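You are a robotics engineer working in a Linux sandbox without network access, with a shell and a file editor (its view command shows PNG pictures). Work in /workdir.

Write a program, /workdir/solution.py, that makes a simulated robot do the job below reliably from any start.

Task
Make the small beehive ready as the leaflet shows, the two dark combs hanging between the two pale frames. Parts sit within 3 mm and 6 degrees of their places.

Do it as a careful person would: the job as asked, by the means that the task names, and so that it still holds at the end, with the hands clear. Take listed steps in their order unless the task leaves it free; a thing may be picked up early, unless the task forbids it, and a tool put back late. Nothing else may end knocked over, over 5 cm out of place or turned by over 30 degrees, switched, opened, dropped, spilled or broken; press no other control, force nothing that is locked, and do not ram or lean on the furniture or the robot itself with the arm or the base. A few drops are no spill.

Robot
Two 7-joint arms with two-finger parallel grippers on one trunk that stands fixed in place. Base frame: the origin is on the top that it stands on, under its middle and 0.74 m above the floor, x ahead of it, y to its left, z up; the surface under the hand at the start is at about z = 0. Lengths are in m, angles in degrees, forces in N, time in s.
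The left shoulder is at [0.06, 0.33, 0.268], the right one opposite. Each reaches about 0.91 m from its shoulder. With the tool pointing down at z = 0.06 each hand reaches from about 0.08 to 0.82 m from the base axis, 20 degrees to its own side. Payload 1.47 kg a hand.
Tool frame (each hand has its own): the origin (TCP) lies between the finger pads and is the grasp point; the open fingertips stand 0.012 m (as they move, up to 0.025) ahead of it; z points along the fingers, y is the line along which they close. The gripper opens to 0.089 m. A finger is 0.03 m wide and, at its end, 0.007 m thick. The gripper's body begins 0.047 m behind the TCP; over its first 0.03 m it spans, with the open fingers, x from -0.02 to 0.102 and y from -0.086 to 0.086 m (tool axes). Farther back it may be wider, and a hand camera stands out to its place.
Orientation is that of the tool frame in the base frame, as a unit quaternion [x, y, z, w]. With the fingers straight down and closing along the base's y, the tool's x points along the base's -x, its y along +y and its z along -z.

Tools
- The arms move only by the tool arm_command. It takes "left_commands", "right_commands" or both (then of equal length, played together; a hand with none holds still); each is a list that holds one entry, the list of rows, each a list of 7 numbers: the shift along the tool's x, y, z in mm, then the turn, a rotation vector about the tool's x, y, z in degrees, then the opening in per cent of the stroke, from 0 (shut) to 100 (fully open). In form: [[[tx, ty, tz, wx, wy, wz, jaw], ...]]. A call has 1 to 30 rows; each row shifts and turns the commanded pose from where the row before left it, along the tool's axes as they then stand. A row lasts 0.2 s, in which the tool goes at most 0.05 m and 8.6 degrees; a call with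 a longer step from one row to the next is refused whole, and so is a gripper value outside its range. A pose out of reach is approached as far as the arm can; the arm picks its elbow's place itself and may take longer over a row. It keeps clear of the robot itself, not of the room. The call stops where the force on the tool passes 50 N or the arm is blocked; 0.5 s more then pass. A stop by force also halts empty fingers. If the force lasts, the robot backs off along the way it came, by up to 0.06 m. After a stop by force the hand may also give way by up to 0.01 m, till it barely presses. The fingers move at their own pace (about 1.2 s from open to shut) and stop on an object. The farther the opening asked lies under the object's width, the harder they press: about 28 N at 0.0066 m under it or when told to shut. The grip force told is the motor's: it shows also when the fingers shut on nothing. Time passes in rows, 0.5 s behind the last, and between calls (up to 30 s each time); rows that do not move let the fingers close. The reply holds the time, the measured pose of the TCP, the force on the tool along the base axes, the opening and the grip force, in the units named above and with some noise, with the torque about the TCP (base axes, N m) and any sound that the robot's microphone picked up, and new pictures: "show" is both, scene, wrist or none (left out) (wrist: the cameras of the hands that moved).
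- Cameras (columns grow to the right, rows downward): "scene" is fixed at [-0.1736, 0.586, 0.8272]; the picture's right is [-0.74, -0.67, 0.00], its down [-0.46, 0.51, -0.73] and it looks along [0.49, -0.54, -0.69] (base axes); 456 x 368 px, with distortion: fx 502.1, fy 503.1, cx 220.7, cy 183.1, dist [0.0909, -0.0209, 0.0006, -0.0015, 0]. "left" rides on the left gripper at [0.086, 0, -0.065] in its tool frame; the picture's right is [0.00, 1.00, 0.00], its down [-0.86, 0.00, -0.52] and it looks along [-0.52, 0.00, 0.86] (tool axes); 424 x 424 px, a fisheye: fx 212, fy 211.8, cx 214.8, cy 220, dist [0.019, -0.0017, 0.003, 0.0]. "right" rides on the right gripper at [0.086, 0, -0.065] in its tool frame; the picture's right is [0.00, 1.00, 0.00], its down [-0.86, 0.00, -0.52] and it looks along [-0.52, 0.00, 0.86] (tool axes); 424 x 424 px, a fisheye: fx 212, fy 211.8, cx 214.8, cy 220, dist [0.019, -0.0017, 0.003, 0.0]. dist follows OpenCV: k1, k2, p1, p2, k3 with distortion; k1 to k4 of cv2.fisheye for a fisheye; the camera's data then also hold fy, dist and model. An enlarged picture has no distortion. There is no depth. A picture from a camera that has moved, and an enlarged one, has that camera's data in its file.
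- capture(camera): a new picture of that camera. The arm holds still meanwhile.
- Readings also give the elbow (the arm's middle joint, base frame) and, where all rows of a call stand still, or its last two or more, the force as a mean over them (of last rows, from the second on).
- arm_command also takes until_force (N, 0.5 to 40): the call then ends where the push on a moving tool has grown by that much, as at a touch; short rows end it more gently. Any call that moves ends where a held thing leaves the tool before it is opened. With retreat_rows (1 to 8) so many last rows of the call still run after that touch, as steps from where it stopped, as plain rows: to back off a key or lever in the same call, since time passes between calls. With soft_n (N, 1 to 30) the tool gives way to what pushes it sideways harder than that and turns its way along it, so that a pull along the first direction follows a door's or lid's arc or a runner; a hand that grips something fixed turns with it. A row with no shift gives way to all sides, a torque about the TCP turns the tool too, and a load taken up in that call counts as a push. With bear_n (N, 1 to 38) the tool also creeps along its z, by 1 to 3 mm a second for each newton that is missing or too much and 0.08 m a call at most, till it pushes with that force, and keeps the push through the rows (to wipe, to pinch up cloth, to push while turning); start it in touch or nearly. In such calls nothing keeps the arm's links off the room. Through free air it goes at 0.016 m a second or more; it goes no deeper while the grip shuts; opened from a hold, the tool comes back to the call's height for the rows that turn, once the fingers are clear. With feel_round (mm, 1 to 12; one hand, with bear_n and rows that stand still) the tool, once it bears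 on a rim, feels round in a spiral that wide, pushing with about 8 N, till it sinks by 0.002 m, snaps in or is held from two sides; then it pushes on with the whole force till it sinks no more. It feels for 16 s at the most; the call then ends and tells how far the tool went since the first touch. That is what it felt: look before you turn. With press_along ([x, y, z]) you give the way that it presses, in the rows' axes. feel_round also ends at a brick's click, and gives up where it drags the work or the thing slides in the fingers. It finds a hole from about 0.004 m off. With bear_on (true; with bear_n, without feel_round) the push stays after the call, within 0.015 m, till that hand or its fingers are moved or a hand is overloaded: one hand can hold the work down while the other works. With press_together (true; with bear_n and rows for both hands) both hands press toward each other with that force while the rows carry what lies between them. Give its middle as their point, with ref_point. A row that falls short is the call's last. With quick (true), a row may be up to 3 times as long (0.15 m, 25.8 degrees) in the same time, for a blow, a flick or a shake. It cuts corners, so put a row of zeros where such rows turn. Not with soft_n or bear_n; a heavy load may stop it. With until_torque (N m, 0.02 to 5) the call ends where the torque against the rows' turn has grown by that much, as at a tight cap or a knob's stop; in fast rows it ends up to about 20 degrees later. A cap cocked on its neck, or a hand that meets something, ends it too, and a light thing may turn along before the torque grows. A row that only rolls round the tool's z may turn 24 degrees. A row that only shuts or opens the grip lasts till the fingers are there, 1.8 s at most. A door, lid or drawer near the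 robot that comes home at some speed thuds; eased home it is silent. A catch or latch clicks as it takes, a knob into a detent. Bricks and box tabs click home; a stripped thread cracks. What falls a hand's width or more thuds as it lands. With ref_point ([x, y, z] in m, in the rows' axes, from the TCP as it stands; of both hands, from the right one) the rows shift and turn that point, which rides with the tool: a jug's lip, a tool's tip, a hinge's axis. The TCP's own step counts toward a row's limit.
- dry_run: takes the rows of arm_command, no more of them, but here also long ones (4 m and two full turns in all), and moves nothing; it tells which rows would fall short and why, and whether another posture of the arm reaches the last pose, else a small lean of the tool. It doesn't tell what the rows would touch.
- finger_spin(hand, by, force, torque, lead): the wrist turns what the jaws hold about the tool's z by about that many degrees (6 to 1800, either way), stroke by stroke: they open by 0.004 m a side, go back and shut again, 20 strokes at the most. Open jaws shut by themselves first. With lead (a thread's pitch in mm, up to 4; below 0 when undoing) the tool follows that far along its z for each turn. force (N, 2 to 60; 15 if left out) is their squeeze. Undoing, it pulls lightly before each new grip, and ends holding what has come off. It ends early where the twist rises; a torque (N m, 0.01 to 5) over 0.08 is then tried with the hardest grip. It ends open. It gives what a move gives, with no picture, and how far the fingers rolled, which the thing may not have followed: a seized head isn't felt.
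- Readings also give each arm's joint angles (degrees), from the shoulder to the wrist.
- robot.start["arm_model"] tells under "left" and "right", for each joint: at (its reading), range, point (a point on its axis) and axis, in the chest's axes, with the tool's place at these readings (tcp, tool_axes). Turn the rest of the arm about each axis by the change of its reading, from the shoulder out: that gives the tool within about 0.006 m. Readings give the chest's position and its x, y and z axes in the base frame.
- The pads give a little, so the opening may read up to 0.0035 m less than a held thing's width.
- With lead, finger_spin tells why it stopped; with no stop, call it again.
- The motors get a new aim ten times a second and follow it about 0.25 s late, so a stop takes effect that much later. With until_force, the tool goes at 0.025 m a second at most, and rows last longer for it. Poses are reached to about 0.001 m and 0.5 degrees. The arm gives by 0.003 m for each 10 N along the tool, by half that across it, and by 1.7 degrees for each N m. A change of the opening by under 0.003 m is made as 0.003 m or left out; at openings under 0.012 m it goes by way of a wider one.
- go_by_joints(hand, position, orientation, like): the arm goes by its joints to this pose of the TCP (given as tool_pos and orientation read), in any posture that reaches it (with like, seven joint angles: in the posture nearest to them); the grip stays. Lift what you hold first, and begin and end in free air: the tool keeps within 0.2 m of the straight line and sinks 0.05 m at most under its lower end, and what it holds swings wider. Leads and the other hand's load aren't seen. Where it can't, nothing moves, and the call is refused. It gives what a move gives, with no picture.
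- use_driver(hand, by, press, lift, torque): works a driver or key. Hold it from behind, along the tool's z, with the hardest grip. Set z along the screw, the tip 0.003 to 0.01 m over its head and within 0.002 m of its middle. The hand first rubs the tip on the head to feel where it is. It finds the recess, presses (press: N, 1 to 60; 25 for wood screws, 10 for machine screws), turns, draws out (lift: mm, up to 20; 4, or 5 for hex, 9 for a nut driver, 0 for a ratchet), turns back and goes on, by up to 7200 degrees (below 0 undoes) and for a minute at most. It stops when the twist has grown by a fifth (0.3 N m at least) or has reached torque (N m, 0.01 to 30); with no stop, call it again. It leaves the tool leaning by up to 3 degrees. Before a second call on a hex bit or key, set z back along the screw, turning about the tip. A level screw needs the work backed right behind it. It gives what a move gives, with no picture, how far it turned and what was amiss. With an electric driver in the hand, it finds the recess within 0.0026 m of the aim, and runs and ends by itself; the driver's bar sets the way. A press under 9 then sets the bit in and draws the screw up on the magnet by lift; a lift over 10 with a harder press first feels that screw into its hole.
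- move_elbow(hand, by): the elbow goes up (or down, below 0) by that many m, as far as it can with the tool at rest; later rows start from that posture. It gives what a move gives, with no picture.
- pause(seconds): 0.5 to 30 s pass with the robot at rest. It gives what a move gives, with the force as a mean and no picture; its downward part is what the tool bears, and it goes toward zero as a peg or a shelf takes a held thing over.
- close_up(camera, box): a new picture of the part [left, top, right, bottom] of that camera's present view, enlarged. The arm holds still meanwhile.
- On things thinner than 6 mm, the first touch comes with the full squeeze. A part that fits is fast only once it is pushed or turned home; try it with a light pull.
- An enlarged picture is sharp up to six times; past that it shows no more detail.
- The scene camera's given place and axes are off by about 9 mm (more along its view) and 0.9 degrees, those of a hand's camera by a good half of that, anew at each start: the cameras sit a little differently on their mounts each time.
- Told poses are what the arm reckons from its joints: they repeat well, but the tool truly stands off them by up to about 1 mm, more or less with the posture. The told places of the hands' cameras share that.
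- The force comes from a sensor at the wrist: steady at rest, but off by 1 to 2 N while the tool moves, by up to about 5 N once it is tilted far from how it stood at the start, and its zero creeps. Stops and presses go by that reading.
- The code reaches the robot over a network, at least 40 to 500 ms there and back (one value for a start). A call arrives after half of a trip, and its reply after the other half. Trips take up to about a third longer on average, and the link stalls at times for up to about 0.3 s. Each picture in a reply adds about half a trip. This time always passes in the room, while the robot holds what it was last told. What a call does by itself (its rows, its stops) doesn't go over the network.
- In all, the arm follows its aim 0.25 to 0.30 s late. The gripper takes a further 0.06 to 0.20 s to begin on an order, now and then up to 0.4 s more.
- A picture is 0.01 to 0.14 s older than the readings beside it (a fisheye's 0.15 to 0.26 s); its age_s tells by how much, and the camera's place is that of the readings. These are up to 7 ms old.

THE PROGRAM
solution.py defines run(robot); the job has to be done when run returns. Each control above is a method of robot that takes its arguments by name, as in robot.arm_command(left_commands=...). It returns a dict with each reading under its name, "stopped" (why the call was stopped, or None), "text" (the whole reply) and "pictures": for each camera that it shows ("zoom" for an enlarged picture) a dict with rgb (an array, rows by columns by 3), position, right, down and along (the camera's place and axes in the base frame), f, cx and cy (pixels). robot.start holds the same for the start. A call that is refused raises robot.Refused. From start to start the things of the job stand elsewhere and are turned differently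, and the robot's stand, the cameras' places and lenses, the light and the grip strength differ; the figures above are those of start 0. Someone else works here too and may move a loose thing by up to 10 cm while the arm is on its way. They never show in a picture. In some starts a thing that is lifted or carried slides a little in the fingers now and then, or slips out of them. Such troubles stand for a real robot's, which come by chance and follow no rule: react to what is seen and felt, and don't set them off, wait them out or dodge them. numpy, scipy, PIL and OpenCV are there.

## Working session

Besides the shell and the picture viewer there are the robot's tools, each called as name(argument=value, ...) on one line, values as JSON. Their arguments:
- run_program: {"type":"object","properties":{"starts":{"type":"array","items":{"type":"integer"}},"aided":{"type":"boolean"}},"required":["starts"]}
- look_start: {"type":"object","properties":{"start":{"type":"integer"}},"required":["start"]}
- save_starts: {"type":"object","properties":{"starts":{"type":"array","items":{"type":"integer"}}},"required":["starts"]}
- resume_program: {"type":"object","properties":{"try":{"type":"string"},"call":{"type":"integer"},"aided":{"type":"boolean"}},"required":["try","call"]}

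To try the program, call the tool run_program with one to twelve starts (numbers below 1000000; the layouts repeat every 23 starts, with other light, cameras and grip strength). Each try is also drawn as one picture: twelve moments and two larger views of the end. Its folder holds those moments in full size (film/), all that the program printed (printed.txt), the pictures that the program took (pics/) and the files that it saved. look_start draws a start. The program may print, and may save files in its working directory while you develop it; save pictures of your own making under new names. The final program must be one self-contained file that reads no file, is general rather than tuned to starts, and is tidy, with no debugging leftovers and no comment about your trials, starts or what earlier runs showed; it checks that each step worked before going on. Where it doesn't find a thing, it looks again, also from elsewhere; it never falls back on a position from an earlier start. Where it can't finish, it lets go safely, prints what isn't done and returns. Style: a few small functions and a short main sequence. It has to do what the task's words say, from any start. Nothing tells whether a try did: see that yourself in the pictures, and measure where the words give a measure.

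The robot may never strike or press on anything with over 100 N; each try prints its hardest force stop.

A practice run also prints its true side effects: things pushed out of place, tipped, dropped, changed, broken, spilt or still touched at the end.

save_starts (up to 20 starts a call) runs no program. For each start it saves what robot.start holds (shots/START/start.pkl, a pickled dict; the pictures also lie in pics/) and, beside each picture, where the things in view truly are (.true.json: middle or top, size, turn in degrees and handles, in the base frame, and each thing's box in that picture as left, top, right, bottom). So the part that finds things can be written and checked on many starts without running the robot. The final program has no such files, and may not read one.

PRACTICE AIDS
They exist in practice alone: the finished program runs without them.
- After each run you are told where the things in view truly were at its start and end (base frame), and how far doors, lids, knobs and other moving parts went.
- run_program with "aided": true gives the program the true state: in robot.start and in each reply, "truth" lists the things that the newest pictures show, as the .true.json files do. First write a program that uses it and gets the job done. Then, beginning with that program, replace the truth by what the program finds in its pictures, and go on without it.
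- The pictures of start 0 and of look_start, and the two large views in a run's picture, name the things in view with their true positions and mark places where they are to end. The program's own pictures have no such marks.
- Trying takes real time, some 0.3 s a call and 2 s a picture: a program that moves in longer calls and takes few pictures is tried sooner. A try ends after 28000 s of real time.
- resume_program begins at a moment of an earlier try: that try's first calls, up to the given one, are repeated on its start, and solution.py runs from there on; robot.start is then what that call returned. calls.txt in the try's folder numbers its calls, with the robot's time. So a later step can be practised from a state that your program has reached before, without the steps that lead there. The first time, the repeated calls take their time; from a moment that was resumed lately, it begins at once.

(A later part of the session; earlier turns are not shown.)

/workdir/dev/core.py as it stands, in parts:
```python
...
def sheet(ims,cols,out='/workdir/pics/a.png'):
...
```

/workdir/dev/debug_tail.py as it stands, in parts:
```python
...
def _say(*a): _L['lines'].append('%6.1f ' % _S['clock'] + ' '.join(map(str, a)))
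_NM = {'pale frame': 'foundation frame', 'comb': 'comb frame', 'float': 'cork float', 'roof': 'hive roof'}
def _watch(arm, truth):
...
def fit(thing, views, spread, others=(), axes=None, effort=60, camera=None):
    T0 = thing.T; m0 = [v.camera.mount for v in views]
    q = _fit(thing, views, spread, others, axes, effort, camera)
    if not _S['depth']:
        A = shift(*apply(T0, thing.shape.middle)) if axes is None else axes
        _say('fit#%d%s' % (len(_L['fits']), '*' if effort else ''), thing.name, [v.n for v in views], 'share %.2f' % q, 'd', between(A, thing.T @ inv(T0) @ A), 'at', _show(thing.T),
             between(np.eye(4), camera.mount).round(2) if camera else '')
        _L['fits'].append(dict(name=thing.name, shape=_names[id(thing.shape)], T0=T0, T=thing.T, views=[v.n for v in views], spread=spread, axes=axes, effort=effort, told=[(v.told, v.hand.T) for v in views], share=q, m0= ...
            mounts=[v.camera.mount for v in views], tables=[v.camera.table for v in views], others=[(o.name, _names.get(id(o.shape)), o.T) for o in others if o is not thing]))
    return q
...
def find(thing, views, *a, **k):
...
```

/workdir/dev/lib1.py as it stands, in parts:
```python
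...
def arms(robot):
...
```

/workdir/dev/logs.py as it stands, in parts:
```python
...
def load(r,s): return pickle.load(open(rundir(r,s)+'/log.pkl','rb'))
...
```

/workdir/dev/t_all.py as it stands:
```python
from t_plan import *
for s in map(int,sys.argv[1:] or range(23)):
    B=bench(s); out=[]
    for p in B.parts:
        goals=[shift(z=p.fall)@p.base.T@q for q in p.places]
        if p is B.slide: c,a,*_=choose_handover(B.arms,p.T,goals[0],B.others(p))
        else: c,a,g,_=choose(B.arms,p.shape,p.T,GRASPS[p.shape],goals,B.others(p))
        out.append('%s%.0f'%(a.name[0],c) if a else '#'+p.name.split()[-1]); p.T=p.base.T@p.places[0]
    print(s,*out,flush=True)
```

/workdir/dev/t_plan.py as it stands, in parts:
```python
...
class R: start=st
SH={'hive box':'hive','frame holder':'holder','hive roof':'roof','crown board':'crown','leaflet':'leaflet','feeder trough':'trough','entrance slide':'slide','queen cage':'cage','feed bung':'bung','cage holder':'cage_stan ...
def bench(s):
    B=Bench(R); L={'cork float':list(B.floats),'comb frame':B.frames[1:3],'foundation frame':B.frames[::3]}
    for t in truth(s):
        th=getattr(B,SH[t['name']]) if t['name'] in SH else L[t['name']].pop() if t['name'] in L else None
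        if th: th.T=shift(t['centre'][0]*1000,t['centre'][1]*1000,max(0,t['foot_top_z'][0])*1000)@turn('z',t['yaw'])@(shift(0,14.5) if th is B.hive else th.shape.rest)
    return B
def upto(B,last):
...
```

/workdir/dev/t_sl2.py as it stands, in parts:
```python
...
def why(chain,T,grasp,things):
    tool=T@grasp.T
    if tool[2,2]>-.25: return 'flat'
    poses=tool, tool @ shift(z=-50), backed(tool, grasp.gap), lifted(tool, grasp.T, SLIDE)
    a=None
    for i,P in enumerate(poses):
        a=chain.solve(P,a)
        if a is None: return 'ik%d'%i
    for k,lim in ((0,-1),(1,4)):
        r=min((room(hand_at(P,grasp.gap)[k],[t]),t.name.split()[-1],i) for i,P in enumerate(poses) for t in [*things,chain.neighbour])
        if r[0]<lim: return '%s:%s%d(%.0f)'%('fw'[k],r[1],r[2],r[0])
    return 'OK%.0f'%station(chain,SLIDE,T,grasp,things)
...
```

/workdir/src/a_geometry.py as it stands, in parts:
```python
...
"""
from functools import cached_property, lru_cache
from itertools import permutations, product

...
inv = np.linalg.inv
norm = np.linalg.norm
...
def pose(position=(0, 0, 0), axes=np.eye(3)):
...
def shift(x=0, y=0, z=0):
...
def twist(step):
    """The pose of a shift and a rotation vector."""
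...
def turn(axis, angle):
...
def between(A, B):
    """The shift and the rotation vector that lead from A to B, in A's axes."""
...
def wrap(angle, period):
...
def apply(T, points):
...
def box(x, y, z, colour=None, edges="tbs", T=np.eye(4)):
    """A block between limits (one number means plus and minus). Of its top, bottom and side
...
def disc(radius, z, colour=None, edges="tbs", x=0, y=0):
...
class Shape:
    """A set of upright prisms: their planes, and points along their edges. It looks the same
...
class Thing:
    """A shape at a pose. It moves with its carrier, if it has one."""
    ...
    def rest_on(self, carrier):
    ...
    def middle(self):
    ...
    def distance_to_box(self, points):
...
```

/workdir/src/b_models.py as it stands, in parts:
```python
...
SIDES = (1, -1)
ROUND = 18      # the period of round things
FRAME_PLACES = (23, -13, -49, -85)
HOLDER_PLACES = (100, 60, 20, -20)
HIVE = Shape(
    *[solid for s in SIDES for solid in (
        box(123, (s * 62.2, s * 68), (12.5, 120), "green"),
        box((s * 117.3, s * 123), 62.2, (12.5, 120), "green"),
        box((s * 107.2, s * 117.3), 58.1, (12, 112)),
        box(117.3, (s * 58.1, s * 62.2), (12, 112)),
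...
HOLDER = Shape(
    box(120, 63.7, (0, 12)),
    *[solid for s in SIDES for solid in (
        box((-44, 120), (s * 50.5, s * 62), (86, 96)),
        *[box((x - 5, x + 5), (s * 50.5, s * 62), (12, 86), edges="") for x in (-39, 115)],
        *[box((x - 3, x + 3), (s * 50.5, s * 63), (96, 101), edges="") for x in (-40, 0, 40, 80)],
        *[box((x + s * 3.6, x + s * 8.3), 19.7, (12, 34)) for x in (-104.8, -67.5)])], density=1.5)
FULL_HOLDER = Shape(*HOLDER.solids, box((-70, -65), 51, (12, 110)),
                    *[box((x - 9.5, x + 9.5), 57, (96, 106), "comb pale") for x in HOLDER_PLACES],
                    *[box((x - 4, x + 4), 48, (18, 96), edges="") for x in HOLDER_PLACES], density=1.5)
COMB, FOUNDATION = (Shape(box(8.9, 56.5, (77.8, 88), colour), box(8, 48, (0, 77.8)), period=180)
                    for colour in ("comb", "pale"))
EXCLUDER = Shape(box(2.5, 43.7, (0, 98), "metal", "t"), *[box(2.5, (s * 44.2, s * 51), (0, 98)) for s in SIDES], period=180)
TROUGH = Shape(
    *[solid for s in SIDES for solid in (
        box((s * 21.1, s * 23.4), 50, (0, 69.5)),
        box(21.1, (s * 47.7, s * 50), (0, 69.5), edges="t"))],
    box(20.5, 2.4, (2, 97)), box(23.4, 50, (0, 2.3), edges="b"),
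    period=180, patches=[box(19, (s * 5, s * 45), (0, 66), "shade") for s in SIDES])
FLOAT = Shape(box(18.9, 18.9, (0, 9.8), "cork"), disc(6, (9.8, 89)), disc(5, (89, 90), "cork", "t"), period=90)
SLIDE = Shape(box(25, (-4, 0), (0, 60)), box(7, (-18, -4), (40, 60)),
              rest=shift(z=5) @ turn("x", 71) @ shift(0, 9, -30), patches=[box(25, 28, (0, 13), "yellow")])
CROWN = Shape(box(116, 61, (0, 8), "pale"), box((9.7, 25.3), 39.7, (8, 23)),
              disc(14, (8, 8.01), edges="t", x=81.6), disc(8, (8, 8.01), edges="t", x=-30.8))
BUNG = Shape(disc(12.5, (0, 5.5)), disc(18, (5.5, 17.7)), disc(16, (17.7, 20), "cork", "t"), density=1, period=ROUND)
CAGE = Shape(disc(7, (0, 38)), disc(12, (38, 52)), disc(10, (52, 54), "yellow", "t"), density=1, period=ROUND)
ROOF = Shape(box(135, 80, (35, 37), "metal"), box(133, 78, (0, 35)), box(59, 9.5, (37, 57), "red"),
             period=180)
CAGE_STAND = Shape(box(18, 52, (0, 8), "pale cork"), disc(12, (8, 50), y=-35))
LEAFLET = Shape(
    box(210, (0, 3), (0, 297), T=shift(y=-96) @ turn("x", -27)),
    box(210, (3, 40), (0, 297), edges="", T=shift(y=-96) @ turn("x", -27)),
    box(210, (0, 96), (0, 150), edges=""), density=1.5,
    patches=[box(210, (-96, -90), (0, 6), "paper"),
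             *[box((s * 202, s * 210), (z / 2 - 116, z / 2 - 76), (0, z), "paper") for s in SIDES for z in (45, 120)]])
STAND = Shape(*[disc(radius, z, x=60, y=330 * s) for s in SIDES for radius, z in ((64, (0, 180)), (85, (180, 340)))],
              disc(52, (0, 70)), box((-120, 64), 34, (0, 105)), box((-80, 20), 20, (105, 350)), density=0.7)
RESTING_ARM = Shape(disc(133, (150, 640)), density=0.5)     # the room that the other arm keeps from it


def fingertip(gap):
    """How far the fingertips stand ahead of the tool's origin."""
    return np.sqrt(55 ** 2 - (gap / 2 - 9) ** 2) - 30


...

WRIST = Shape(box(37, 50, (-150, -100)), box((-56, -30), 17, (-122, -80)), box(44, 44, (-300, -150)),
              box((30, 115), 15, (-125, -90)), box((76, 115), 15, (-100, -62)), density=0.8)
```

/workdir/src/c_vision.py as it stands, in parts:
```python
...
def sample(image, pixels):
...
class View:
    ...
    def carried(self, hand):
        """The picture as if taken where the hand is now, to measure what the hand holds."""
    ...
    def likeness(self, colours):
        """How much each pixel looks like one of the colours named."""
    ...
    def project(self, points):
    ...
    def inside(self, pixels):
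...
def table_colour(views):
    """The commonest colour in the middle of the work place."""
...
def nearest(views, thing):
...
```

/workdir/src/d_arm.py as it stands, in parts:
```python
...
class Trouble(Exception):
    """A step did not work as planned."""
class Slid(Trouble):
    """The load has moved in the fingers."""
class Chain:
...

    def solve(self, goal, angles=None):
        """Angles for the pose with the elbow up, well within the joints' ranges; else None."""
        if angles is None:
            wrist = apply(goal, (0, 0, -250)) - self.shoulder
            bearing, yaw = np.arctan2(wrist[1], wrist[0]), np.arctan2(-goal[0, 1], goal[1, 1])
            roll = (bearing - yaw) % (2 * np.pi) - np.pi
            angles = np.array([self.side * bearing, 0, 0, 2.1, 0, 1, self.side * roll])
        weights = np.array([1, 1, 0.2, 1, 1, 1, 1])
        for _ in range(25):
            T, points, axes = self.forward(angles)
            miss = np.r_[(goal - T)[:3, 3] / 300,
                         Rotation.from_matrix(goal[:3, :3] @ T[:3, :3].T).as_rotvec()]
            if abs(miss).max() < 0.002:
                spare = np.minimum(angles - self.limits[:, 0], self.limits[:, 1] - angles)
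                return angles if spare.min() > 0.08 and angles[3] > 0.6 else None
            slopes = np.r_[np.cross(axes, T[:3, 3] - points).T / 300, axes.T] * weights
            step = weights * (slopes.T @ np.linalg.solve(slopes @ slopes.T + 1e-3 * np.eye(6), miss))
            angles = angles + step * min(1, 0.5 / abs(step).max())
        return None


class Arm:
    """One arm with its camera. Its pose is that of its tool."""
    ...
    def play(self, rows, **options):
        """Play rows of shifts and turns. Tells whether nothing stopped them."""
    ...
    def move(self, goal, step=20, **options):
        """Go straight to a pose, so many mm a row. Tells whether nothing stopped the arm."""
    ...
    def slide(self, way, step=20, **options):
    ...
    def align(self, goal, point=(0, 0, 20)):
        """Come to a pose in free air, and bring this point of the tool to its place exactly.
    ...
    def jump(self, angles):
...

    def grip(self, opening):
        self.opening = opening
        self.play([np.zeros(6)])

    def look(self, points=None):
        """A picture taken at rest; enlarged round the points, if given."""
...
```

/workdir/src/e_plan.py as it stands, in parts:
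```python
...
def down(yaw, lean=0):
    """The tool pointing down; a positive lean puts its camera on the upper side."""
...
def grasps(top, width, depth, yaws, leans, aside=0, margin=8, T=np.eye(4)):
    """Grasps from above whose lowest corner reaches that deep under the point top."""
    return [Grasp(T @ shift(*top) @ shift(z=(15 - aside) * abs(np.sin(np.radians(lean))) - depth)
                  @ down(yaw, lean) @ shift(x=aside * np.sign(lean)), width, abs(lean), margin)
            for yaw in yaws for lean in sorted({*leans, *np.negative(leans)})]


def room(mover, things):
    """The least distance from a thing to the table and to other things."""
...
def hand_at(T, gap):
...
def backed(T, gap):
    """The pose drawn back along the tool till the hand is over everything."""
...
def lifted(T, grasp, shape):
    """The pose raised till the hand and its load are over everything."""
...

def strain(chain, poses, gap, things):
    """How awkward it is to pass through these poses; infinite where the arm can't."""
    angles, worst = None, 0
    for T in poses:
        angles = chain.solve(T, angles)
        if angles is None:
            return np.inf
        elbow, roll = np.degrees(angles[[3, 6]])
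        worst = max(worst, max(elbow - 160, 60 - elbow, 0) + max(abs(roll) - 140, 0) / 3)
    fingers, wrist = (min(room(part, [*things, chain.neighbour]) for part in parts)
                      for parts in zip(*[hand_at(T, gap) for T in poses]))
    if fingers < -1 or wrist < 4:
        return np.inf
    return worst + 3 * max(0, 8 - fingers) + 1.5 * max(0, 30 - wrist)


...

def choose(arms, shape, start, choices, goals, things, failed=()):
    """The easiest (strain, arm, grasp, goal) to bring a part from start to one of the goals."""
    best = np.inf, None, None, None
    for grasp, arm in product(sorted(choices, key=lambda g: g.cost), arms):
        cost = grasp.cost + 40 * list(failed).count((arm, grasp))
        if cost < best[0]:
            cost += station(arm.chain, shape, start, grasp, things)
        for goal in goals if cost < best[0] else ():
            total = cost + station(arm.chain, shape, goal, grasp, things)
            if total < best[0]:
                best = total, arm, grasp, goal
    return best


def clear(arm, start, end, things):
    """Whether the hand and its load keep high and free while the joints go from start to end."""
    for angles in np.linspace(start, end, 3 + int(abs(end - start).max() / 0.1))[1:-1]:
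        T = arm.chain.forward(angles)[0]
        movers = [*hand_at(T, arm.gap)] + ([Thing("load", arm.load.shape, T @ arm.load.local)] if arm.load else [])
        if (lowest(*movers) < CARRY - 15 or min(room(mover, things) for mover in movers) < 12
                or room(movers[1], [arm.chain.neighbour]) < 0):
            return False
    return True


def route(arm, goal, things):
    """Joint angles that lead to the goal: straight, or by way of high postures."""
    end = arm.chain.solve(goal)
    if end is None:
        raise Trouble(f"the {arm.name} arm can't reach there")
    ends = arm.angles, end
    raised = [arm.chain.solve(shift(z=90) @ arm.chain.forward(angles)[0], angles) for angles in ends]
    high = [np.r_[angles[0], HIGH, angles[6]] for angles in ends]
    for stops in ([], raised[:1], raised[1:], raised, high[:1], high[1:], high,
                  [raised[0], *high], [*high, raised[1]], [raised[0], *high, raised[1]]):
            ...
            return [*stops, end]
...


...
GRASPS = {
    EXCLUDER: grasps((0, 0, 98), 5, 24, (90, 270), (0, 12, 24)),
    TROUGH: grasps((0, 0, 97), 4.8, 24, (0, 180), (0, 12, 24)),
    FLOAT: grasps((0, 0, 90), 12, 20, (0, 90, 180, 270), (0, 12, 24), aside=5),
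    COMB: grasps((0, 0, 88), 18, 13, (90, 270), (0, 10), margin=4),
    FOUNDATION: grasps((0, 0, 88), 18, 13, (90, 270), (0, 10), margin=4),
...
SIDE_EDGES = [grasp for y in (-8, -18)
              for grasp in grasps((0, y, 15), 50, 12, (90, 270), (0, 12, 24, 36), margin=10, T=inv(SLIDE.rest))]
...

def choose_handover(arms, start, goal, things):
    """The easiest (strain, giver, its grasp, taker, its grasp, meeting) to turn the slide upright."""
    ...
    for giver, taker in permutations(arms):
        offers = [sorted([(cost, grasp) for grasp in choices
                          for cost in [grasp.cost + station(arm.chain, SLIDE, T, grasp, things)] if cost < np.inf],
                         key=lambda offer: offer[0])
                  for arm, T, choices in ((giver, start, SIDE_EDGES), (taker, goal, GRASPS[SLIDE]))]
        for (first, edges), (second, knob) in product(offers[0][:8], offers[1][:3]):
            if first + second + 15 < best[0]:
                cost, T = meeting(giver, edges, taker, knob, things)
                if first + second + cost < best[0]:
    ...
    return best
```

```bash
cd /workdir; cp -r src old/src_020; python3 - <<'E'
import re
def sub(f,a,b,n=1):
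    s=open('src/'+f).read(); assert s.count(a)>=1,(f,a); open('src/'+f,'w').write(s.replace(a,b) if n==0 else s.replace(a,b,n))
# ---- models
sub('b_models.py','''FULL_HOLDER = Shape(*HOLDER.solids, box((-70, -65), 51, (12, 110)),
                    *[box((x - 9.5, x + 9.5), 57, (96, 106), "comb pale") for x in HOLDER_PLACES],
                    *[box((x - 4, x + 4), 48, (18, 96), edges="") for x in HOLDER_PLACES], density=1.5)
''','')
sub('b_models.py','RESTING_ARM = Shape(disc(133, (150, 640)), density=0.5)','RESTING_ARM = Shape(disc(110, (150, 640), x=24), density=0.5)')
sub('b_models.py','''def fingertip(gap):''','''def stocked_holder(places, with_excluder):
    """The holder with frames at these places."""
    return Shape(*HOLDER.solids, *[box((-70, -65), 51, (12, 110))] * with_excluder,
                 *[box((x - 9.5, x + 9.5), 57, (96, 106), "comb pale") for x in places],
                 *[box((x - 4, x + 4), 48, (18, 96), edges="") for x in places], density=1.5)


def fingertip(gap):''')
sub('b_models.py','box(44, 44, (-300, -150))','disc(46, (-300, -150))')
# ---- arm
s=open('src/d_arm.py').read()
a=s.index('    def solve(self, goal, angles=None):'); b=s.index('        for _ in range(25):')
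s=s[:a]+'''    def seeds(self, goal):
        """Rough postures for a pose: elbow up, and near the shoulder also with the wrist turned over."""
        wrist = apply(goal, (0, 0, -250)) - self.shoulder
        bearing, yaw = np.arctan2(wrist[1], wrist[0]), np.arctan2(-goal[0, 1], goal[1, 1])
        turned = self.side * np.array([bearing, 0, 0, 0, 0, 0, bearing - yaw + np.pi])
        over = [(s, -0.3, -s, 2.8, 2.5 * s, -0.5, -2.5 * s) for s in SIDES if norm(wrist[:2]) < 230]
        return wrap(turned + [(0, 0, 0, 2.1, 0, 1, 0), *over], 2 * np.pi)

    def solve(self, goal, angles):
        """Angles near these that reach the pose, well within the joints' ranges; else None."""
        weights = np.array([1, 1, 1, 1, 0.2, 1, 1] if angles[5] < 0 else [1, 1, 0.2, 1, 1, 1, 1])
'''+s[b:]
s=s.replace('''    def grip(self, opening):''','''    def feel(self):
        """Press down lightly and feel round for a hole."""
        self.play(np.zeros((2, 6)), bear_n=6, feel_round=6, press_along=(-self.T[2, :3]).tolist())

    def grip(self, opening):''')
open('src/d_arm.py','w').write(s)
# ---- plan
s=open('src/e_plan.py').read()
a=s.index('def strain('); b=s.index('def choose(')
s=s[:a]+'''def posture(chain, poses):
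    """The easiest (effort, last angles) with which the arm passes through these poses."""
    best = np.inf, None
    for angles in chain.seeds(poses[0]):
        least = worst = 25 * (angles[5] < 0)
        for T in poses:
            angles = chain.solve(T, angles) if worst < best[0] else None
            if angles is None:
                break
            elbow, roll = np.degrees(angles[[3, 6]])
            worst = max(worst, least + max(elbow - 160, 60 - elbow, 0) + max(abs(roll) - 140, 0) / 3)
        else:
            best = min(best, (worst, angles), key=lambda way: way[0])
    return best


def strain(chain, poses, gap, things):
    """How awkward it is to pass through these poses; infinite where the arm can't."""
    effort, angles = posture(chain, poses)
    if angles is None:
        return np.inf
    fingers, wrist = (min(room(part, [*things, chain.neighbour]) for part in parts)
                      for parts in zip(*[hand_at(T, gap) for T in poses]))
    if fingers < -1 or wrist < 4:
        return np.inf
    return effort + 3 * max(0, 8 - fingers) + 1.5 * max(0, 30 - wrist)


def approach(shape, T, grasp):
    """The tool's poses round a part at T: gripping, near, with the part lifted, and drawn back."""
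    tool = T @ grasp.T
    return tool, tool @ shift(z=-50), lifted(tool, grasp.T, shape), backed(tool, grasp.gap)


def station(chain, shape, T, grasp, things):
    """The strain of taking up or setting down a part at T."""
    if (T @ grasp.T)[2, 2] > -0.25:
        return np.inf
    return strain(chain, approach(shape, T, grasp), grasp.gap, things)


'''+s[b:]
s=s.replace('''def route(arm, goal, things):
    """Joint angles that lead to the goal: straight, or by way of high postures."""
    end = arm.chain.solve(goal)''','''def route(arm, poses, things):
    """Joint angles that lead to the last pose, in a posture that suits them all."""
    end = posture(arm.chain, poses)[1]''')
s=s.replace('width, abs(lean), margin)','width, max(lean, -1.5 * lean), margin)')
s=s.replace('COMB: grasps((0, 0, 88), 18, 13,','COMB: grasps((0, 0, 88), 20, 16,')
s=s.replace('''def choose_handover(arms, start, goal, things):''','''def choose_handover(arms, start, goal, things, failed=()):''')
s=s.replace('''        offers = [sorted([(cost, grasp) for grasp in choices
                          for cost in [grasp.cost + station(arm.chain, SLIDE, T, grasp, things)] if cost < np.inf],
                         key=lambda offer: offer[0])
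                  for arm, T, choices in ((giver, start, SIDE_EDGES), (taker, goal, GRASPS[SLIDE]))]
        for (first, edges), (second, knob) in product(offers[0][:8], offers[1][:3]):''','''        for (first, edges), (second, knob) in product(
                offers(giver, SLIDE, start, SIDE_EDGES, things, failed)[:8],
                offers(taker, SLIDE, goal, GRASPS[SLIDE], things, failed)[:3]):''')
s=s.replace('''def choose(arms''','''def offers(arm, shape, T, choices, things, failed=()):
    """The (strain, grasp) with which the arm can take a part at T, easiest first."""
    costs = [grasp.cost + 40 * failed.count((arm, grasp)) + station(arm.chain, shape, T, grasp, things)
             for grasp in choices]
    return [(costs[i], choices[i]) for i in np.argsort(costs) if costs[i] < np.inf]


def choose(arms''')
s=s.replace('40 * list(failed).count','40 * failed.count')
s=s.replace('''def clear(arm''','''def free_spots(shape, rest, things):
    """Poses on the bare table for a part that lies as rest says, those between the arms first."""
    places = sorted(product(range(220, 521, 30), range(-420, 421, 30), [0]),
                    key=lambda place: norm(np.subtract(place, (380, 0, 0))))
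    gaps = np.min([thing.distance_to_box(places) for thing in things], axis=0)
    return [shift(*place) @ turn("z", yaw) @ rest
            for place in np.array(places)[gaps > shape.radius + 20][:24:3] for yaw in range(0, 360, 90)]


def clear(arm''')
open('src/e_plan.py','w').write(s)
E
cat > src/f_job.py <<'E'

# ---------------------------------------------------------------- the job

REST = 150, 800
LOOKOUTS = np.array([(150, 620), (330, 580), (380, 320), (400, 50), (160, 80)])
NUDGES = sorted([(0, 0, -0.5), (0, 0, 0.5), *[(x, y, 0) for x, y in product(range(-2, 3), repeat=2) if x * x + y * y < 5]],
                key=lambda nudge: norm(np.multiply(nudge, (1, 1, 2.2))))
SEEN = 0.4      # a thing is there if this share of its edges is met


class Part(Thing):
    """A thing with its place on a base. From the height entry down to it the way is narrow,
    and within slack of it nothing else can hold the part up."""

    def __init__(self, name, shape, base, place, entry, slack):
        super().__init__(name, shape)
        self.base, self.entry, self.slack, self.tried, self.origin = base, entry, slack, [], None
        self.fall = 7 * (shape in (COMB, FOUNDATION))     # fingers on a frame may have no room lower down
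        self.places = [shift(*place) @ turn("z", yaw) for yaw in range(0, 360, max(30, shape.period))]


class Bench:
    """The two arms and all that stands on the table."""

    def __init__(self, robot):
        self.arms = Arm(robot, "left", 1), Arm(robot, "right", -1)
        self.detours = cycle([(0, 0), (40, 50), (20, -50)])
        self.hive = hive = Thing("hive", HIVE)
        self.holder, self.leaflet = Thing("frame holder", HOLDER), Thing("leaflet", LEAFLET)
        self.cage_stand = Thing("cage stand", CAGE_STAND)
        self.excluder = Part("queen excluder", EXCLUDER, hive, (48, 0, 12.5), 89, 10)
        self.trough = Part("feeder trough", TROUGH, hive, (81.5, 0, 12.5), 98, 10)
        self.floats = [Part("float", FLOAT, self.trough, (0, 25 * s, 3), 68, 10) for s in SIDES]
        self.frames = [Part("comb" if shape is COMB else "pale frame", shape, hive, (x, 0, 22.5), 12, 3.2)
                       for shape, x in zip((FOUNDATION, COMB, COMB, FOUNDATION), FRAME_PLACES)]
        self.slide = Part("entrance slide", SLIDE, hive, (-40, -68.8, 11.5), 38, 10)
        self.crown = Part("crown board", CROWN, hive, (0, 0, 112), 8, 3.5)
        self.bung = Part("feed bung", BUNG, self.crown, (81.6, 0, 2.5), 6, 2.8)
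        self.cage = Part("queen cage", CAGE, self.crown, (-30.8, 0, -30), 38, 10)
        self.roof = Part("roof", ROOF, hive, (0, 0, 106), 15, 7)
        self.parts = [self.excluder, self.trough, *self.floats, *self.frames, self.slide,
                      self.crown, self.bung, self.cage, self.roof]
        self.things = [Thing("stand", STAND, np.eye(4)), hive, self.holder, self.leaflet, self.cage_stand, *self.parts]
        self.excluder.local, self.excluder.carrier = shift(-67.5, 0, 12), self.holder
        for frame, x in zip(self.frames, HOLDER_PLACES):
            frame.local, frame.carrier = shift(x, 0, 18), self.holder

    def others(self, *left_out):
        return [thing for thing in self.things if thing.known and thing not in left_out]

    def partner(self, arm):
        return self.arms[arm is self.arms[0]]

    def travel(self, arm, *poses):
        for angles in route(arm, poses, [*self.others(arm.load), *self.partner(arm).hand]):
            arm.jump(angles)

    def look_out(self, arm, x, y):
        goal = shift(x, y * arm.side, 400) @ down(180)
        if norm(between(arm.T, goal)) > 5:
            self.travel(arm, goal)

    def park(self, arm):
        self.look_out(arm, *REST)

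    def survey(self):
        """Views of the whole table, from other places than the time before."""
        views, detour = [], next(self.detours)
        for arm in self.arms:
            self.park(self.partner(arm))
            for place in LOOKOUTS + detour:
                self.look_out(arm, *place)
                views.append(arm.look())
            arm.camera.table = table_colour(views[-len(LOOKOUTS):])
            self.park(arm)
        return views

    def calibrate(self, arm, views):
        """Learn how the camera sits, from views of the hive taken from three sides."""
        self.park(self.partner(arm))
        bearing = np.degrees(np.arctan2(*(self.hive.middle - arm.chain.shoulder)[1::-1]))
        close = []
        for yaw, height in ((80, 270), (180, 210), (280, 270)):
            goal = shift(*self.hive.middle[:2], height) @ down(bearing + yaw) @ shift(x=-20)
            if strain(arm.chain, [goal], arm.gap, self.others()) < np.inf:
                with suppress(Trouble):
                    self.travel(arm, goal)
                    close.append(arm.look(self.hive.points))
        calibrate(arm.camera, self.hive, close, [view for view in views if view.camera is arm.camera])

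    def find_all(self):
        for arm in self.arms:
            arm.move(shift(z=max(0, 400 - arm.T[2, 3])) @ arm.T, 40)
        for _ in range(3):
            views = self.survey()
            if find(self.hive, views, self.others(self.hive)) > SEEN - 0.1:
                break
        else:
            raise Trouble("the hive is not to be seen")
        find(self.leaflet, views, self.others(), range(-116, -63, 4))
        for arm in self.arms[::-1]:
            self.calibrate(arm, views)
        self.locate(views)
        if not all(part.known for part in self.parts):
            self.locate(self.survey())

    def confirm(self, thing, views):
        """Forget the place of a thing that is not there any more."""
        if thing.known and not self.follow(thing, nearest(views, thing), (4, 4, 1, 0, 0, 4))[0] > SEEN:
            thing.local = None

    def seek(self, thing, views):
        if not thing.known and not find(thing, views, self.others()) > SEEN:
            thing.local = None

    def seek_frames(self, views):
        """Find the holder by the frames that it still has, and tell the combs by their colour."""
        frames = [frame for frame in self.frames if frame.carrier is self.holder]
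        if not frames:
            return
        places = [frame.local[0, 3] for frame in frames]
        stocked = Thing("stocked holder", stocked_holder(places, self.excluder.carrier is self.holder), self.holder.T)
        self.holder.T = None
        self.confirm(stocked, views)
        self.seek(stocked, views)
        if not stocked.known:
            return
        self.holder.T = shift(z=-stocked.T[2, 3]) @ stocked.T

        def darkness(x):
            bar = apply(stocked.T, [[(x, y, 106) for y in range(-40, 41, 10)]])
            return sum((sample(view.likeness("comb") - view.likeness("pale"), at) * view.inside(at)).sum()
                       for view in views for at in [view.project(bar)])

        for frame, x in zip(sorted(frames, key=lambda frame: frame.shape is COMB), sorted(places, key=darkness)):
            frame.local = shift(x, 0, 18)

    def locate(self, views):
        """Make sure of each loose thing, and search for those that are not where they were."""
        loose = [thing for thing in (self.roof, self.crown, self.trough, self.slide, self.cage, *self.floats,
                                     self.bung, self.cage_stand) if thing.carrier is None]
        for thing in (self.hive, *loose):
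            self.confirm(thing, views)
        self.seek(self.hive, views)
        self.seek_frames(views)
        for thing in loose:
            self.seek(thing, views)

    def measure(self, thing, views, spread, axes=None, effort=100):
        hands = [part for arm in self.arms if arm.camera is not views[-1].camera for part in arm.hand]
        return fit(thing, views, spread, [*self.others(), *hands], axes, effort)

    def follow(self, thing, views, spread, axes=None, margin=0.06):
        """Correct a known pose; a far one counts only if it fits clearly better.
        Gives the share of edges met, and how far the thing has moved."""
        start, points = thing.T, thing.points
        best, T = SEEN - 0.1, start
        for width, effort, handicap in ((np.minimum(spread, 0.6), 25, 0), (spread, 100, margin)):
            thing.T = start
            self.measure(thing, views, width, axes, effort)
            share = self.measure(thing, views, spread, axes, 0)
            if share - handicap > best:
                best, T = share, thing.T
        thing.T = T
        return np.nan if np.isnan(share) else best, norm(thing.points - points, axis=1).max()

    def take(self, arm, part, grasp):
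        """Come over the part, look twice on the way to it, and grip it."""
        height, tilt = (3, 3) if part.shape is SLIDE else (0.5, 0.3) if part.carrier is self.holder else (2, 0.3)
        spread = 4, 4, height, tilt, tilt, 4
        part.tried.append((arm, grasp))
        arm.grip(grasp.gap)
        if part.carrier in self.arms:
            self.travel(arm, part.T @ grasp.T, part.T @ grasp.T @ shift(z=-80))
        else:
            self.travel(arm, *approach(part.shape, part.T, grasp))
        views = [arm.look(part.points)]
        if self.measure(part, views, spread) < SEEN:
            raise Trouble("it is not where it was")
        arm.move(part.T @ grasp.T @ shift(z=-40))
        views.append(arm.look(part.points))
        share, moved = self.follow(part, views[1:], spread)
        if share < SEEN:
            raise Trouble("it is not where it was")
        if moved < 3:
            self.measure(part, views, spread, effort=0)
        arm.align(part.T @ grasp.T @ shift(z=-24))
        if not arm.slide((part.T @ grasp.T - arm.T)[:3, 3].round(), 3, until_force=4):
            raise Trouble("the fingers met something")
        arm.grip(0)
        if not -4.5 < arm.gap - grasp.width < 1.5:
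            raise Trouble("the grip missed")
        if part.carrier in (None, self.holder):
            part.origin = part.T
        part.rest_on(arm)
        arm.load, arm.grasp = part, grasp
        part.local = twist(between(np.eye(4), part.local @ grasp.T) * (1, 0, 1, 0, 1, 0)) @ inv(grasp.T)

    def pick(self, arm, part, grasp):
        if arm is None:
            raise Trouble("no arm can reach it")
        self.park(self.partner(arm))
        self.take(arm, part, grasp)
        self.lift(arm)

    def lift(self, arm):
        height = (lifted(arm.T, inv(arm.load.local), arm.load.shape) - arm.T)[2, 3]
        if not (arm.slide((0, 0, 24), 4) and arm.slide((0, 0, height - 24), 12)):
            raise Trouble("it did not come up")

    def let_go(self, arm):
        arm.load = None
        arm.grip(arm.grasp.gap)
        arm.move(arm.T @ shift(z=-24), 6)
        arm.move(backed(arm.T, arm.gap))

    def set_down(self, arm, T):
        """Lower the load until it rests, at about this pose, and let go."""
        part = arm.load
        tool = T @ inv(part.local)
        self.travel(arm, tool, backed(tool, arm.grasp.gap), lifted(tool, inv(part.local), part.shape))
        if arm.slide((0, 0, (tool - arm.T)[2, 3] + 20), 5, until_force=4):
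            arm.slide((0, 0, -28), 1, until_force=2.5)
        part.rest_on(None)
        self.let_go(arm)

    def slippage(self, arm, views, margin):
        """Measure the load in the fingers. Gives how far it has moved there."""
        part = arm.load
        y, z = arm.T[:3, 1], part.T[:3, 2]
        axes = pose(apply(arm.T, (0, 0, 15)), Rotation.from_matrix(np.c_[np.cross(y, z), y, z]).as_matrix())
        return self.follow(part, views, (3, 0.6, 4.5, 0.4, 4, 5 if part.shape is FLOAT else 0.4), axes, margin)[1]

    def watch_hive(self, view):
        if self.follow(self.hive, [view], (4, 4, 0.5, 0, 0, 2))[0] < SEEN - 0.05:
            raise Trouble("the hive is not where it was")

    def sight(self, arm, place):
        """Look at the load and at its place, and correct the base's pose."""
        part = arm.load
        view = arm.look(np.r_[part.points, apply(part.base.T @ place, part.shape.points)])
        self.follow(part.base, [view], (2, 2, 0.5, 0, 0, 0.7), margin=0.1)
        return view

    def put(self, arm):
        """Bring the load over its place, see how it sits in the fingers, and ease it home."""
        part = arm.load
        place = min(part.places, key=lambda place: station(
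            arm.chain, part.shape, shift(z=part.fall) @ part.base.T @ place, arm.grasp, self.others(part)))
        lead = 0, 0, 78 * (part in self.frames)
        off_wall = -7 * (part.shape is SLIDE)

        def above(z, x=0, y=0, yaw=0):
            return part.base.T @ shift(x, y, z) @ place @ turn("z", yaw) @ inv(part.local)

        def height():
            return (apply(part.T, lead) - apply(part.base.T @ place, lead))[2]

        def lower(z, step, force):
            return height() < z + 0.5 or arm.slide((0, 0, z - height()), step, until_force=force)

        self.travel(arm, above(part.fall), backed(above(part.fall), arm.grasp.gap),
                    shift(10, 10, 12) @ lifted(above(0, y=off_wall), inv(part.local), part.shape))
        wide = arm.look(np.r_[part.points, self.hive.points])
        self.watch_hive(wide)
        arm.slide((-10, -10, -12))
        self.slippage(arm, [wide.carried(arm.hand[0]), self.sight(arm, place)], 0.04)
        arm.align(above(height(), y=off_wall), apply(part.local, lead))
        if not lower(part.entry + 8, 5, 5):
            raise Trouble("it met something")
        stop = next((z for z in range(part.fall, 0, -1)
                     if room(hand_at(above(z - 1), arm.grasp.gap)[0], self.others(part)) < 0.5), -10)
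        for x, y, yaw in NUDGES:
            if self.slippage(arm, [self.sight(arm, place)], 0.13) > 4:
                raise Slid("it slid in the fingers")
            arm.align(above(part.entry + 4, x, y, yaw), apply(part.local, lead))
            if lower(max(4, stop, part.entry - 14), 1.5, 3) and lower(max(4, stop), 5, 5) and lower(stop, 1, 3):
                break
            if part.shape.period == ROUND and height() > part.slack:
                arm.feel()
            if height() < part.slack:
                break
            arm.slide((0, 0, max(2, part.entry + 4 - height())), 5)
        else:
            raise Trouble("it would not go in")
        part.T = shift(z=-height()) @ part.T
        part.rest_on(part.base)
        self.let_go(arm)

    def check(self, arm, part):
        """See that a part sits in its place."""
        view = arm.look(np.r_[part.points, self.hive.points])
        if part is not self.roof:
            self.watch_hive(view)
        share, moved = self.follow(part, [view], (3, 3, 3, 2, 2, 2), margin=0.15)
        if share < SEEN - 0.05 or moved > 5:
            raise Trouble("it does not sit right")

    def relay(self, part):
        """Lay the slide where either hand can take it."""
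        things = self.others(part)
        spots = [T for T in free_spots(SLIDE, SLIDE.rest, things)
                 if all(offers(arm, SLIDE, T, SIDE_EDGES[:7], things) for arm in self.arms)]
        _, arm, grasp, spot = choose(self.arms, SLIDE, part.T, SIDE_EDGES, spots, things, part.tried)
        self.pick(arm, part, grasp)
        self.set_down(arm, spot)

    def hand_over(self, part, goal):
        """Take the lying slide by its edges, and then by its knob with the other hand."""
        for _ in range(2):
            _, giver, edges, taker, knob, T = choose_handover(self.arms, part.T, goal, self.others(part), part.tried)
            if giver:
                break
            self.relay(part)
        self.pick(giver, part, edges)
        self.travel(giver, T @ edges.T @ shift(z=-80), T @ edges.T)
        self.take(taker, part, knob)
        self.let_go(giver)
        self.park(giver)

    def fetch(self, part):
        """Get the part into a hand that can put it in its place."""
        if not (part.known and part.base.known):
            raise Trouble("it is not to be seen")
        goals = [shift(z=part.fall) @ part.base.T @ place for place in part.places]
        if part is self.slide and part.T[2, 2] < 0.8:
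            return self.hand_over(part, goals[0])
        _, arm, grasp, _ = choose(self.arms, part.shape, part.T, GRASPS[part.shape], goals, self.others(part), part.tried)
        self.pick(arm, part, grasp)

    def draw_back(self, arm):
        """Raise the hand over everything, with its load if it still has one."""
        part, arm.load = arm.load, None
        if part:
            arm.grip(0)
            if arm.gap > arm.grasp.width - 4.5 and arm.gap > 2:
                arm.load = part
                return self.lift(arm)
            part.rest_on(None)
        arm.grip(max(arm.opening, arm.gap + 6))
        arm.move(backed(arm.T, arm.gap), 10)

    def install(self, part):
        for attempt in range(5):
            try:
                if part.carrier not in self.arms:
                    self.fetch(part)
                arm = part.carrier
                self.put(arm)
                return self.check(arm, part)
            except Trouble as trouble:
                print(f"{part.name}: {trouble}")
                for arm in self.arms:
                    if arm.load or arm.T[2, 3] < 350:
                        self.draw_back(arm)
                if not isinstance(trouble, Slid):
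                    self.locate(self.survey())
        raise Trouble("it failed again and again")


def run(robot):
    bench = Bench(robot)
    bench.find_all()
    for part in bench.parts:
        bench.install(part)
    for arm in bench.arms:
        bench.park(arm)
E
sed -i 's/^from functools import cached_property, lru_cache/from contextlib import suppress\nfrom functools import cached_property, lru_cache/; s/^from itertools import permutations, product/from itertools import cycle, permutations, product/' src/a_geometry.py
cd dev; sed -i "s/_names\[id(thing.shape)\]/_names.get(id(thing.shape), 'HOLDER')/" debug_tail.py
sed -i "s/^        a=chain.solve(P,a)/        a=posture(chain,poses[:i+1])[1]/" t_sl2.py
sed -i "s/^    B=Bench(R); L=/    B=Bench(R); [setattr(p,'carrier',None) for p in B.parts]; L=/" t_plan.py
(OMP_NUM_THREADS=1 python3 t_sl2.py 4 6 7 15 17 22 > /tmp/a.txt 2>&1 &) ; time OMP_NUM_THREADS=1 python3 t_all.py; cat /tmp/a.txt
```

```text
0 l14 l19 l19 r19 l36 r29 l36 r32 l43 l13 r16 r42 r0
1 l25 l13 l28 l44 l39 r37 l43 l33 l56 l6 r22 r88 l0
2 l9 r16 r44 l21 l20 l29 r21 r19 r31 r27 r27 r17 r0
3 r0 l12 r19 r19 l21 l30 l21 l21 l56 r26 r16 r23 r0
4 l7 l0 l19 l19 l41 l57 l38 l44 l138 l0 r26 r17 r0
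5 r0 r0 l19 l31 l20 l32 l21 r21 l31 r9 r44 r17 r0
6 l8 l1 l19 r19 l32 r29 l36 l34 #slide l0 l16 r40 r0
7 l7 l10 l25 l32 l30 l42 l25 l30 #slide r0 r18 r44 l0
8 l8 l15 l19 l19 r21 r30 r25 r19 l43 l6 r92 r72 r0
9 r8 l0 r30 l19 l24 l35 r36 r36 r34 r33 r17 r33 r6
10 r8 l0 l114 l19 l22 l28 r21 r19 l31 r8 r48 r28 r0
11 l15 l0 l19 l19 l37 r37 l42 l39 l38 l0 l20 r18 r0
12 l0 l0 l19 l67 l24 l35 l31 l36 l40 l0 r40 r72 r0
13 l14 l0 l22 l19 l38 l48 l39 l37 l31 l8 r42 l20 r0
14 l3 l0 l19 l19 l34 l52 l30 l35 l46 r26 l16 r17 r0
15 r0 l0 l19 r19 r20 l32 r27 l24 l107 r25 r41 r19 r0
16 l30 l2 l21 l19 r30 r28 l45 r19 l46 l18 r56 r33 r0
17 r25 r25 r43 r51 r42 l45 l21 l19 #slide r40 r31 r31 r10
18 l0 r0 l62 r47 l20 l29 l21 l23 r55 r41 r16 r83 r0
19 r0 l0 l29 r29 r21 l29 r21 l19 l35 r43 r18 r17 r0
20 r26 r35 r85 r44 r37 l28 l21 l19 #slide r25 r54 r22 r6
21 l7 l13 l47 l48 l22 l29 l21 l19 #slide l0 r65 r17 r0
22 l0 l0 l19 l19 l29 l63 l27 l39 #slide l0 l16 r17 l0
== 4 slide [395.63 388.69   3.74 -62.  ] goal [224.62 195.69  11.5  -94.  ]
 give left f:holder0(-25) f:holder0(-16) f:holder0(-11) f:holder0(-2) OK53 OK34 ik0 OK37 OK10 OK25 f:holder0(-2) f:holder0(-11) f:holder0(-13) ik1
 take left OK39 OK31 OK58 OK59 w:stand2(-9) w:stand2(-9) f:stand2(-17) f:stand2(-17)
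 give right f:arm2(-34) f:holder0(-16) ik3 ik0 ik0 ik0 ik0 ik0 ik0 ik0 ik0 ik3 f:holder0(-13) f:arm2(-28)
 take right w:arm0(1) OK37 f:arm2(-14) f:arm2(-8) f:arm2(-33) f:arm2(-33) f:arm2(-47) f:arm2(-47)
== 6 slide [156.75 420.04   3.74  57.  ] goal [ 173.09  139.19   11.5  -103.  ]
 give left f:holder0(-24) f:holder0(-25) f:holder0(-20) f:stand3(-11) f:stand2(-38) f:stand2(-37) f:stand3(-38) f:stand3(-38) f:stand2(-37) f:stand2(-38) f:stand2(-11) f:holder0(-11) f:holder0(-23) f:holder0(-23)
 take left OK31 OK31 OK31 OK31 OK35 OK36 OK36 OK39
 give right f:arm3(-26) f:arm3(-37) ik2 ik0 ik0 ik0 ik0 ik0 ik0 ik0 ik0 ik2 f:arm3(-37) f:arm3(-26)
 take right OK19 OK19 OK35 OK35 f:arm2(-3) f:arm2(-3) f:arm2(-6) f:arm2(-6)
== 7 slide [ 176.18  440.78    3.74 -176.  ] goal [ 337.48  263.22   11.5  -164.  ]
 give left f:holder0(-13) f:holder0(-15) f:holder0(-14) f:holder0(-14) f:holder0(-14) ik3 f:stand2(-43) f:stand2(-43) f:stand2(-37) f:holder0(-14) f:holder0(-14) f:holder0(-14) f:holder0(-15) f:holder0(-13)
 take left OK13 OK13 OK26 OK13 OK37 OK12 OK37 OK31
 give right ik0 ik0 ik0 ik0 ik0 ik3 f:arm2(-90) f:arm2(-90) ik3 ik0 ik0 ik0 ik0 ik0
 take right OK14 OK14 ik1 ik1 ik0 ik0 ik0 ik0
== 15 slide [248.18 324.73   3.74 -85.  ] goal [ 212.18 -191.53   11.5   -10.  ]
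 give left ik0 ik0 ik0 w:stand2(-51) w:stand3(-30) ik0 ik0 OK37 OK20 OK41 OK76 ik0 ik0 ik0
 take left w:arm0(-19) w:arm0(4) f:arm2(-22) f:arm2(-14) f:arm2(-49) f:arm2(-43) ik1 ik1
 give right f:arm2(-85) f:arm2(-94) f:arm2(-72) f:arm3(-16) w:arm3(-79) ik1 ik0 ik0 ik1 w:arm3(-19) f:arm3(-6) f:arm2(-62) f:arm2(-96) f:arm2(-86)
 take right OK36 OK31 OK60 OK60 f:stand2(-1) w:stand2(-8) f:stand2(-17) f:stand2(-17)
== 17 slide [ 157.94  159.74    3.74 -138.  ] goal [ 171.7 -213.    11.5  -90. ]
 give left ik0 ik0 f:stand2(-18) w:stand2(-38) w:stand3(-21) ik0 ik0 w:holder0(3) w:holder1(4) w:holder0(4) OK71 f:stand2(-9) ik0 ik0
 take left f:arm1(-33) f:arm1(-33) f:arm2(-52) f:arm2(-52) f:arm2(-54) f:arm2(-54) f:arm3(-53) f:arm3(-53)
 give right ik2 f:arm2(-99) f:arm2(-57) f:arm1(-3) w:arm3(-48) w:arm3(-28) w:arm3(-4) w:holder0(3) w:holder1(4) w:arm3(3) w:arm1(-18) f:arm2(-48) f:arm2(-99) ik2
 take right w:stand0(1) w:stand3(1) f:stand2(-16) f:stand2(-16) f:stand2(-29) f:stand2(-29) f:stand2(-30) f:stand2(-30)
== 22 slide [153.7  267.     3.74  90.  ] goal [255.34 237.08  11.5  -88.  ]
 give left f:hive1(-14) f:hive1(-10) w:hive0(-12) w:frame0(-8) ik0 ik0 ik0 ik0 ik0 ik0 w:stand2(-33) w:stand3(-23) ik0 ik0
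 take left OK57 OK31 w:stand2(2) OK52 f:stand2(-4) w:stand2(-21) f:stand2(-29) ik2
 give right ik2 f:hive1(-10) f:arm3(-11) f:arm1(-19) f:arm2(-74) f:arm2(-95) f:arm2(-86) f:arm3(-89) f:arm2(-96) f:arm2(-82) f:arm2(-29) f:arm3(-13) f:arm3(-10) ik2
 take right w:arm0(-19) OK35 f:arm2(-16) f:arm2(-8) f:arm2(-46) f:arm2(-40) f:arm2(-65) f:arm2(-65)
real	5m20.373s
user	5m11.240s
sys	0m0.299s
```

```bash
cd /workdir/dev; cat > t_top.py <<'E'
from t_plan import *
ims=[]
for s in map(int,sys.argv[1:]):
    B=bench(s); upto(B,B.slide); c=B.slide.T[:2,3] if s!=17 else np.array([170,0]); k=1 if s!=17 else .5; im=np.full((400,400,3),255,np.uint8)
    for t in B.others():
        for o,z,_,_,T in t.shape.solids:
            P=apply(t.T@T,[(*p,h) for p in o for h in z]); px=np.int32((200-(P[:,:2]-c)*k)[:,::-1])
            cv2.polylines(im,[cv2.convexHull(np.ascontiguousarray(px))],True,(255,0,0) if t is B.slide else (0,0,0) if P[:,2].max()>40 else (0,150,255),1)
    cv2.putText(im,str(s),(5,20),0,.7,(0,0,0),2); ims.append(im)
sheet(ims,3)
E
OMP_NUM_THREADS=1 python3 t_top.py 6 7 22 17 20 4
```

```text
(no output)
```

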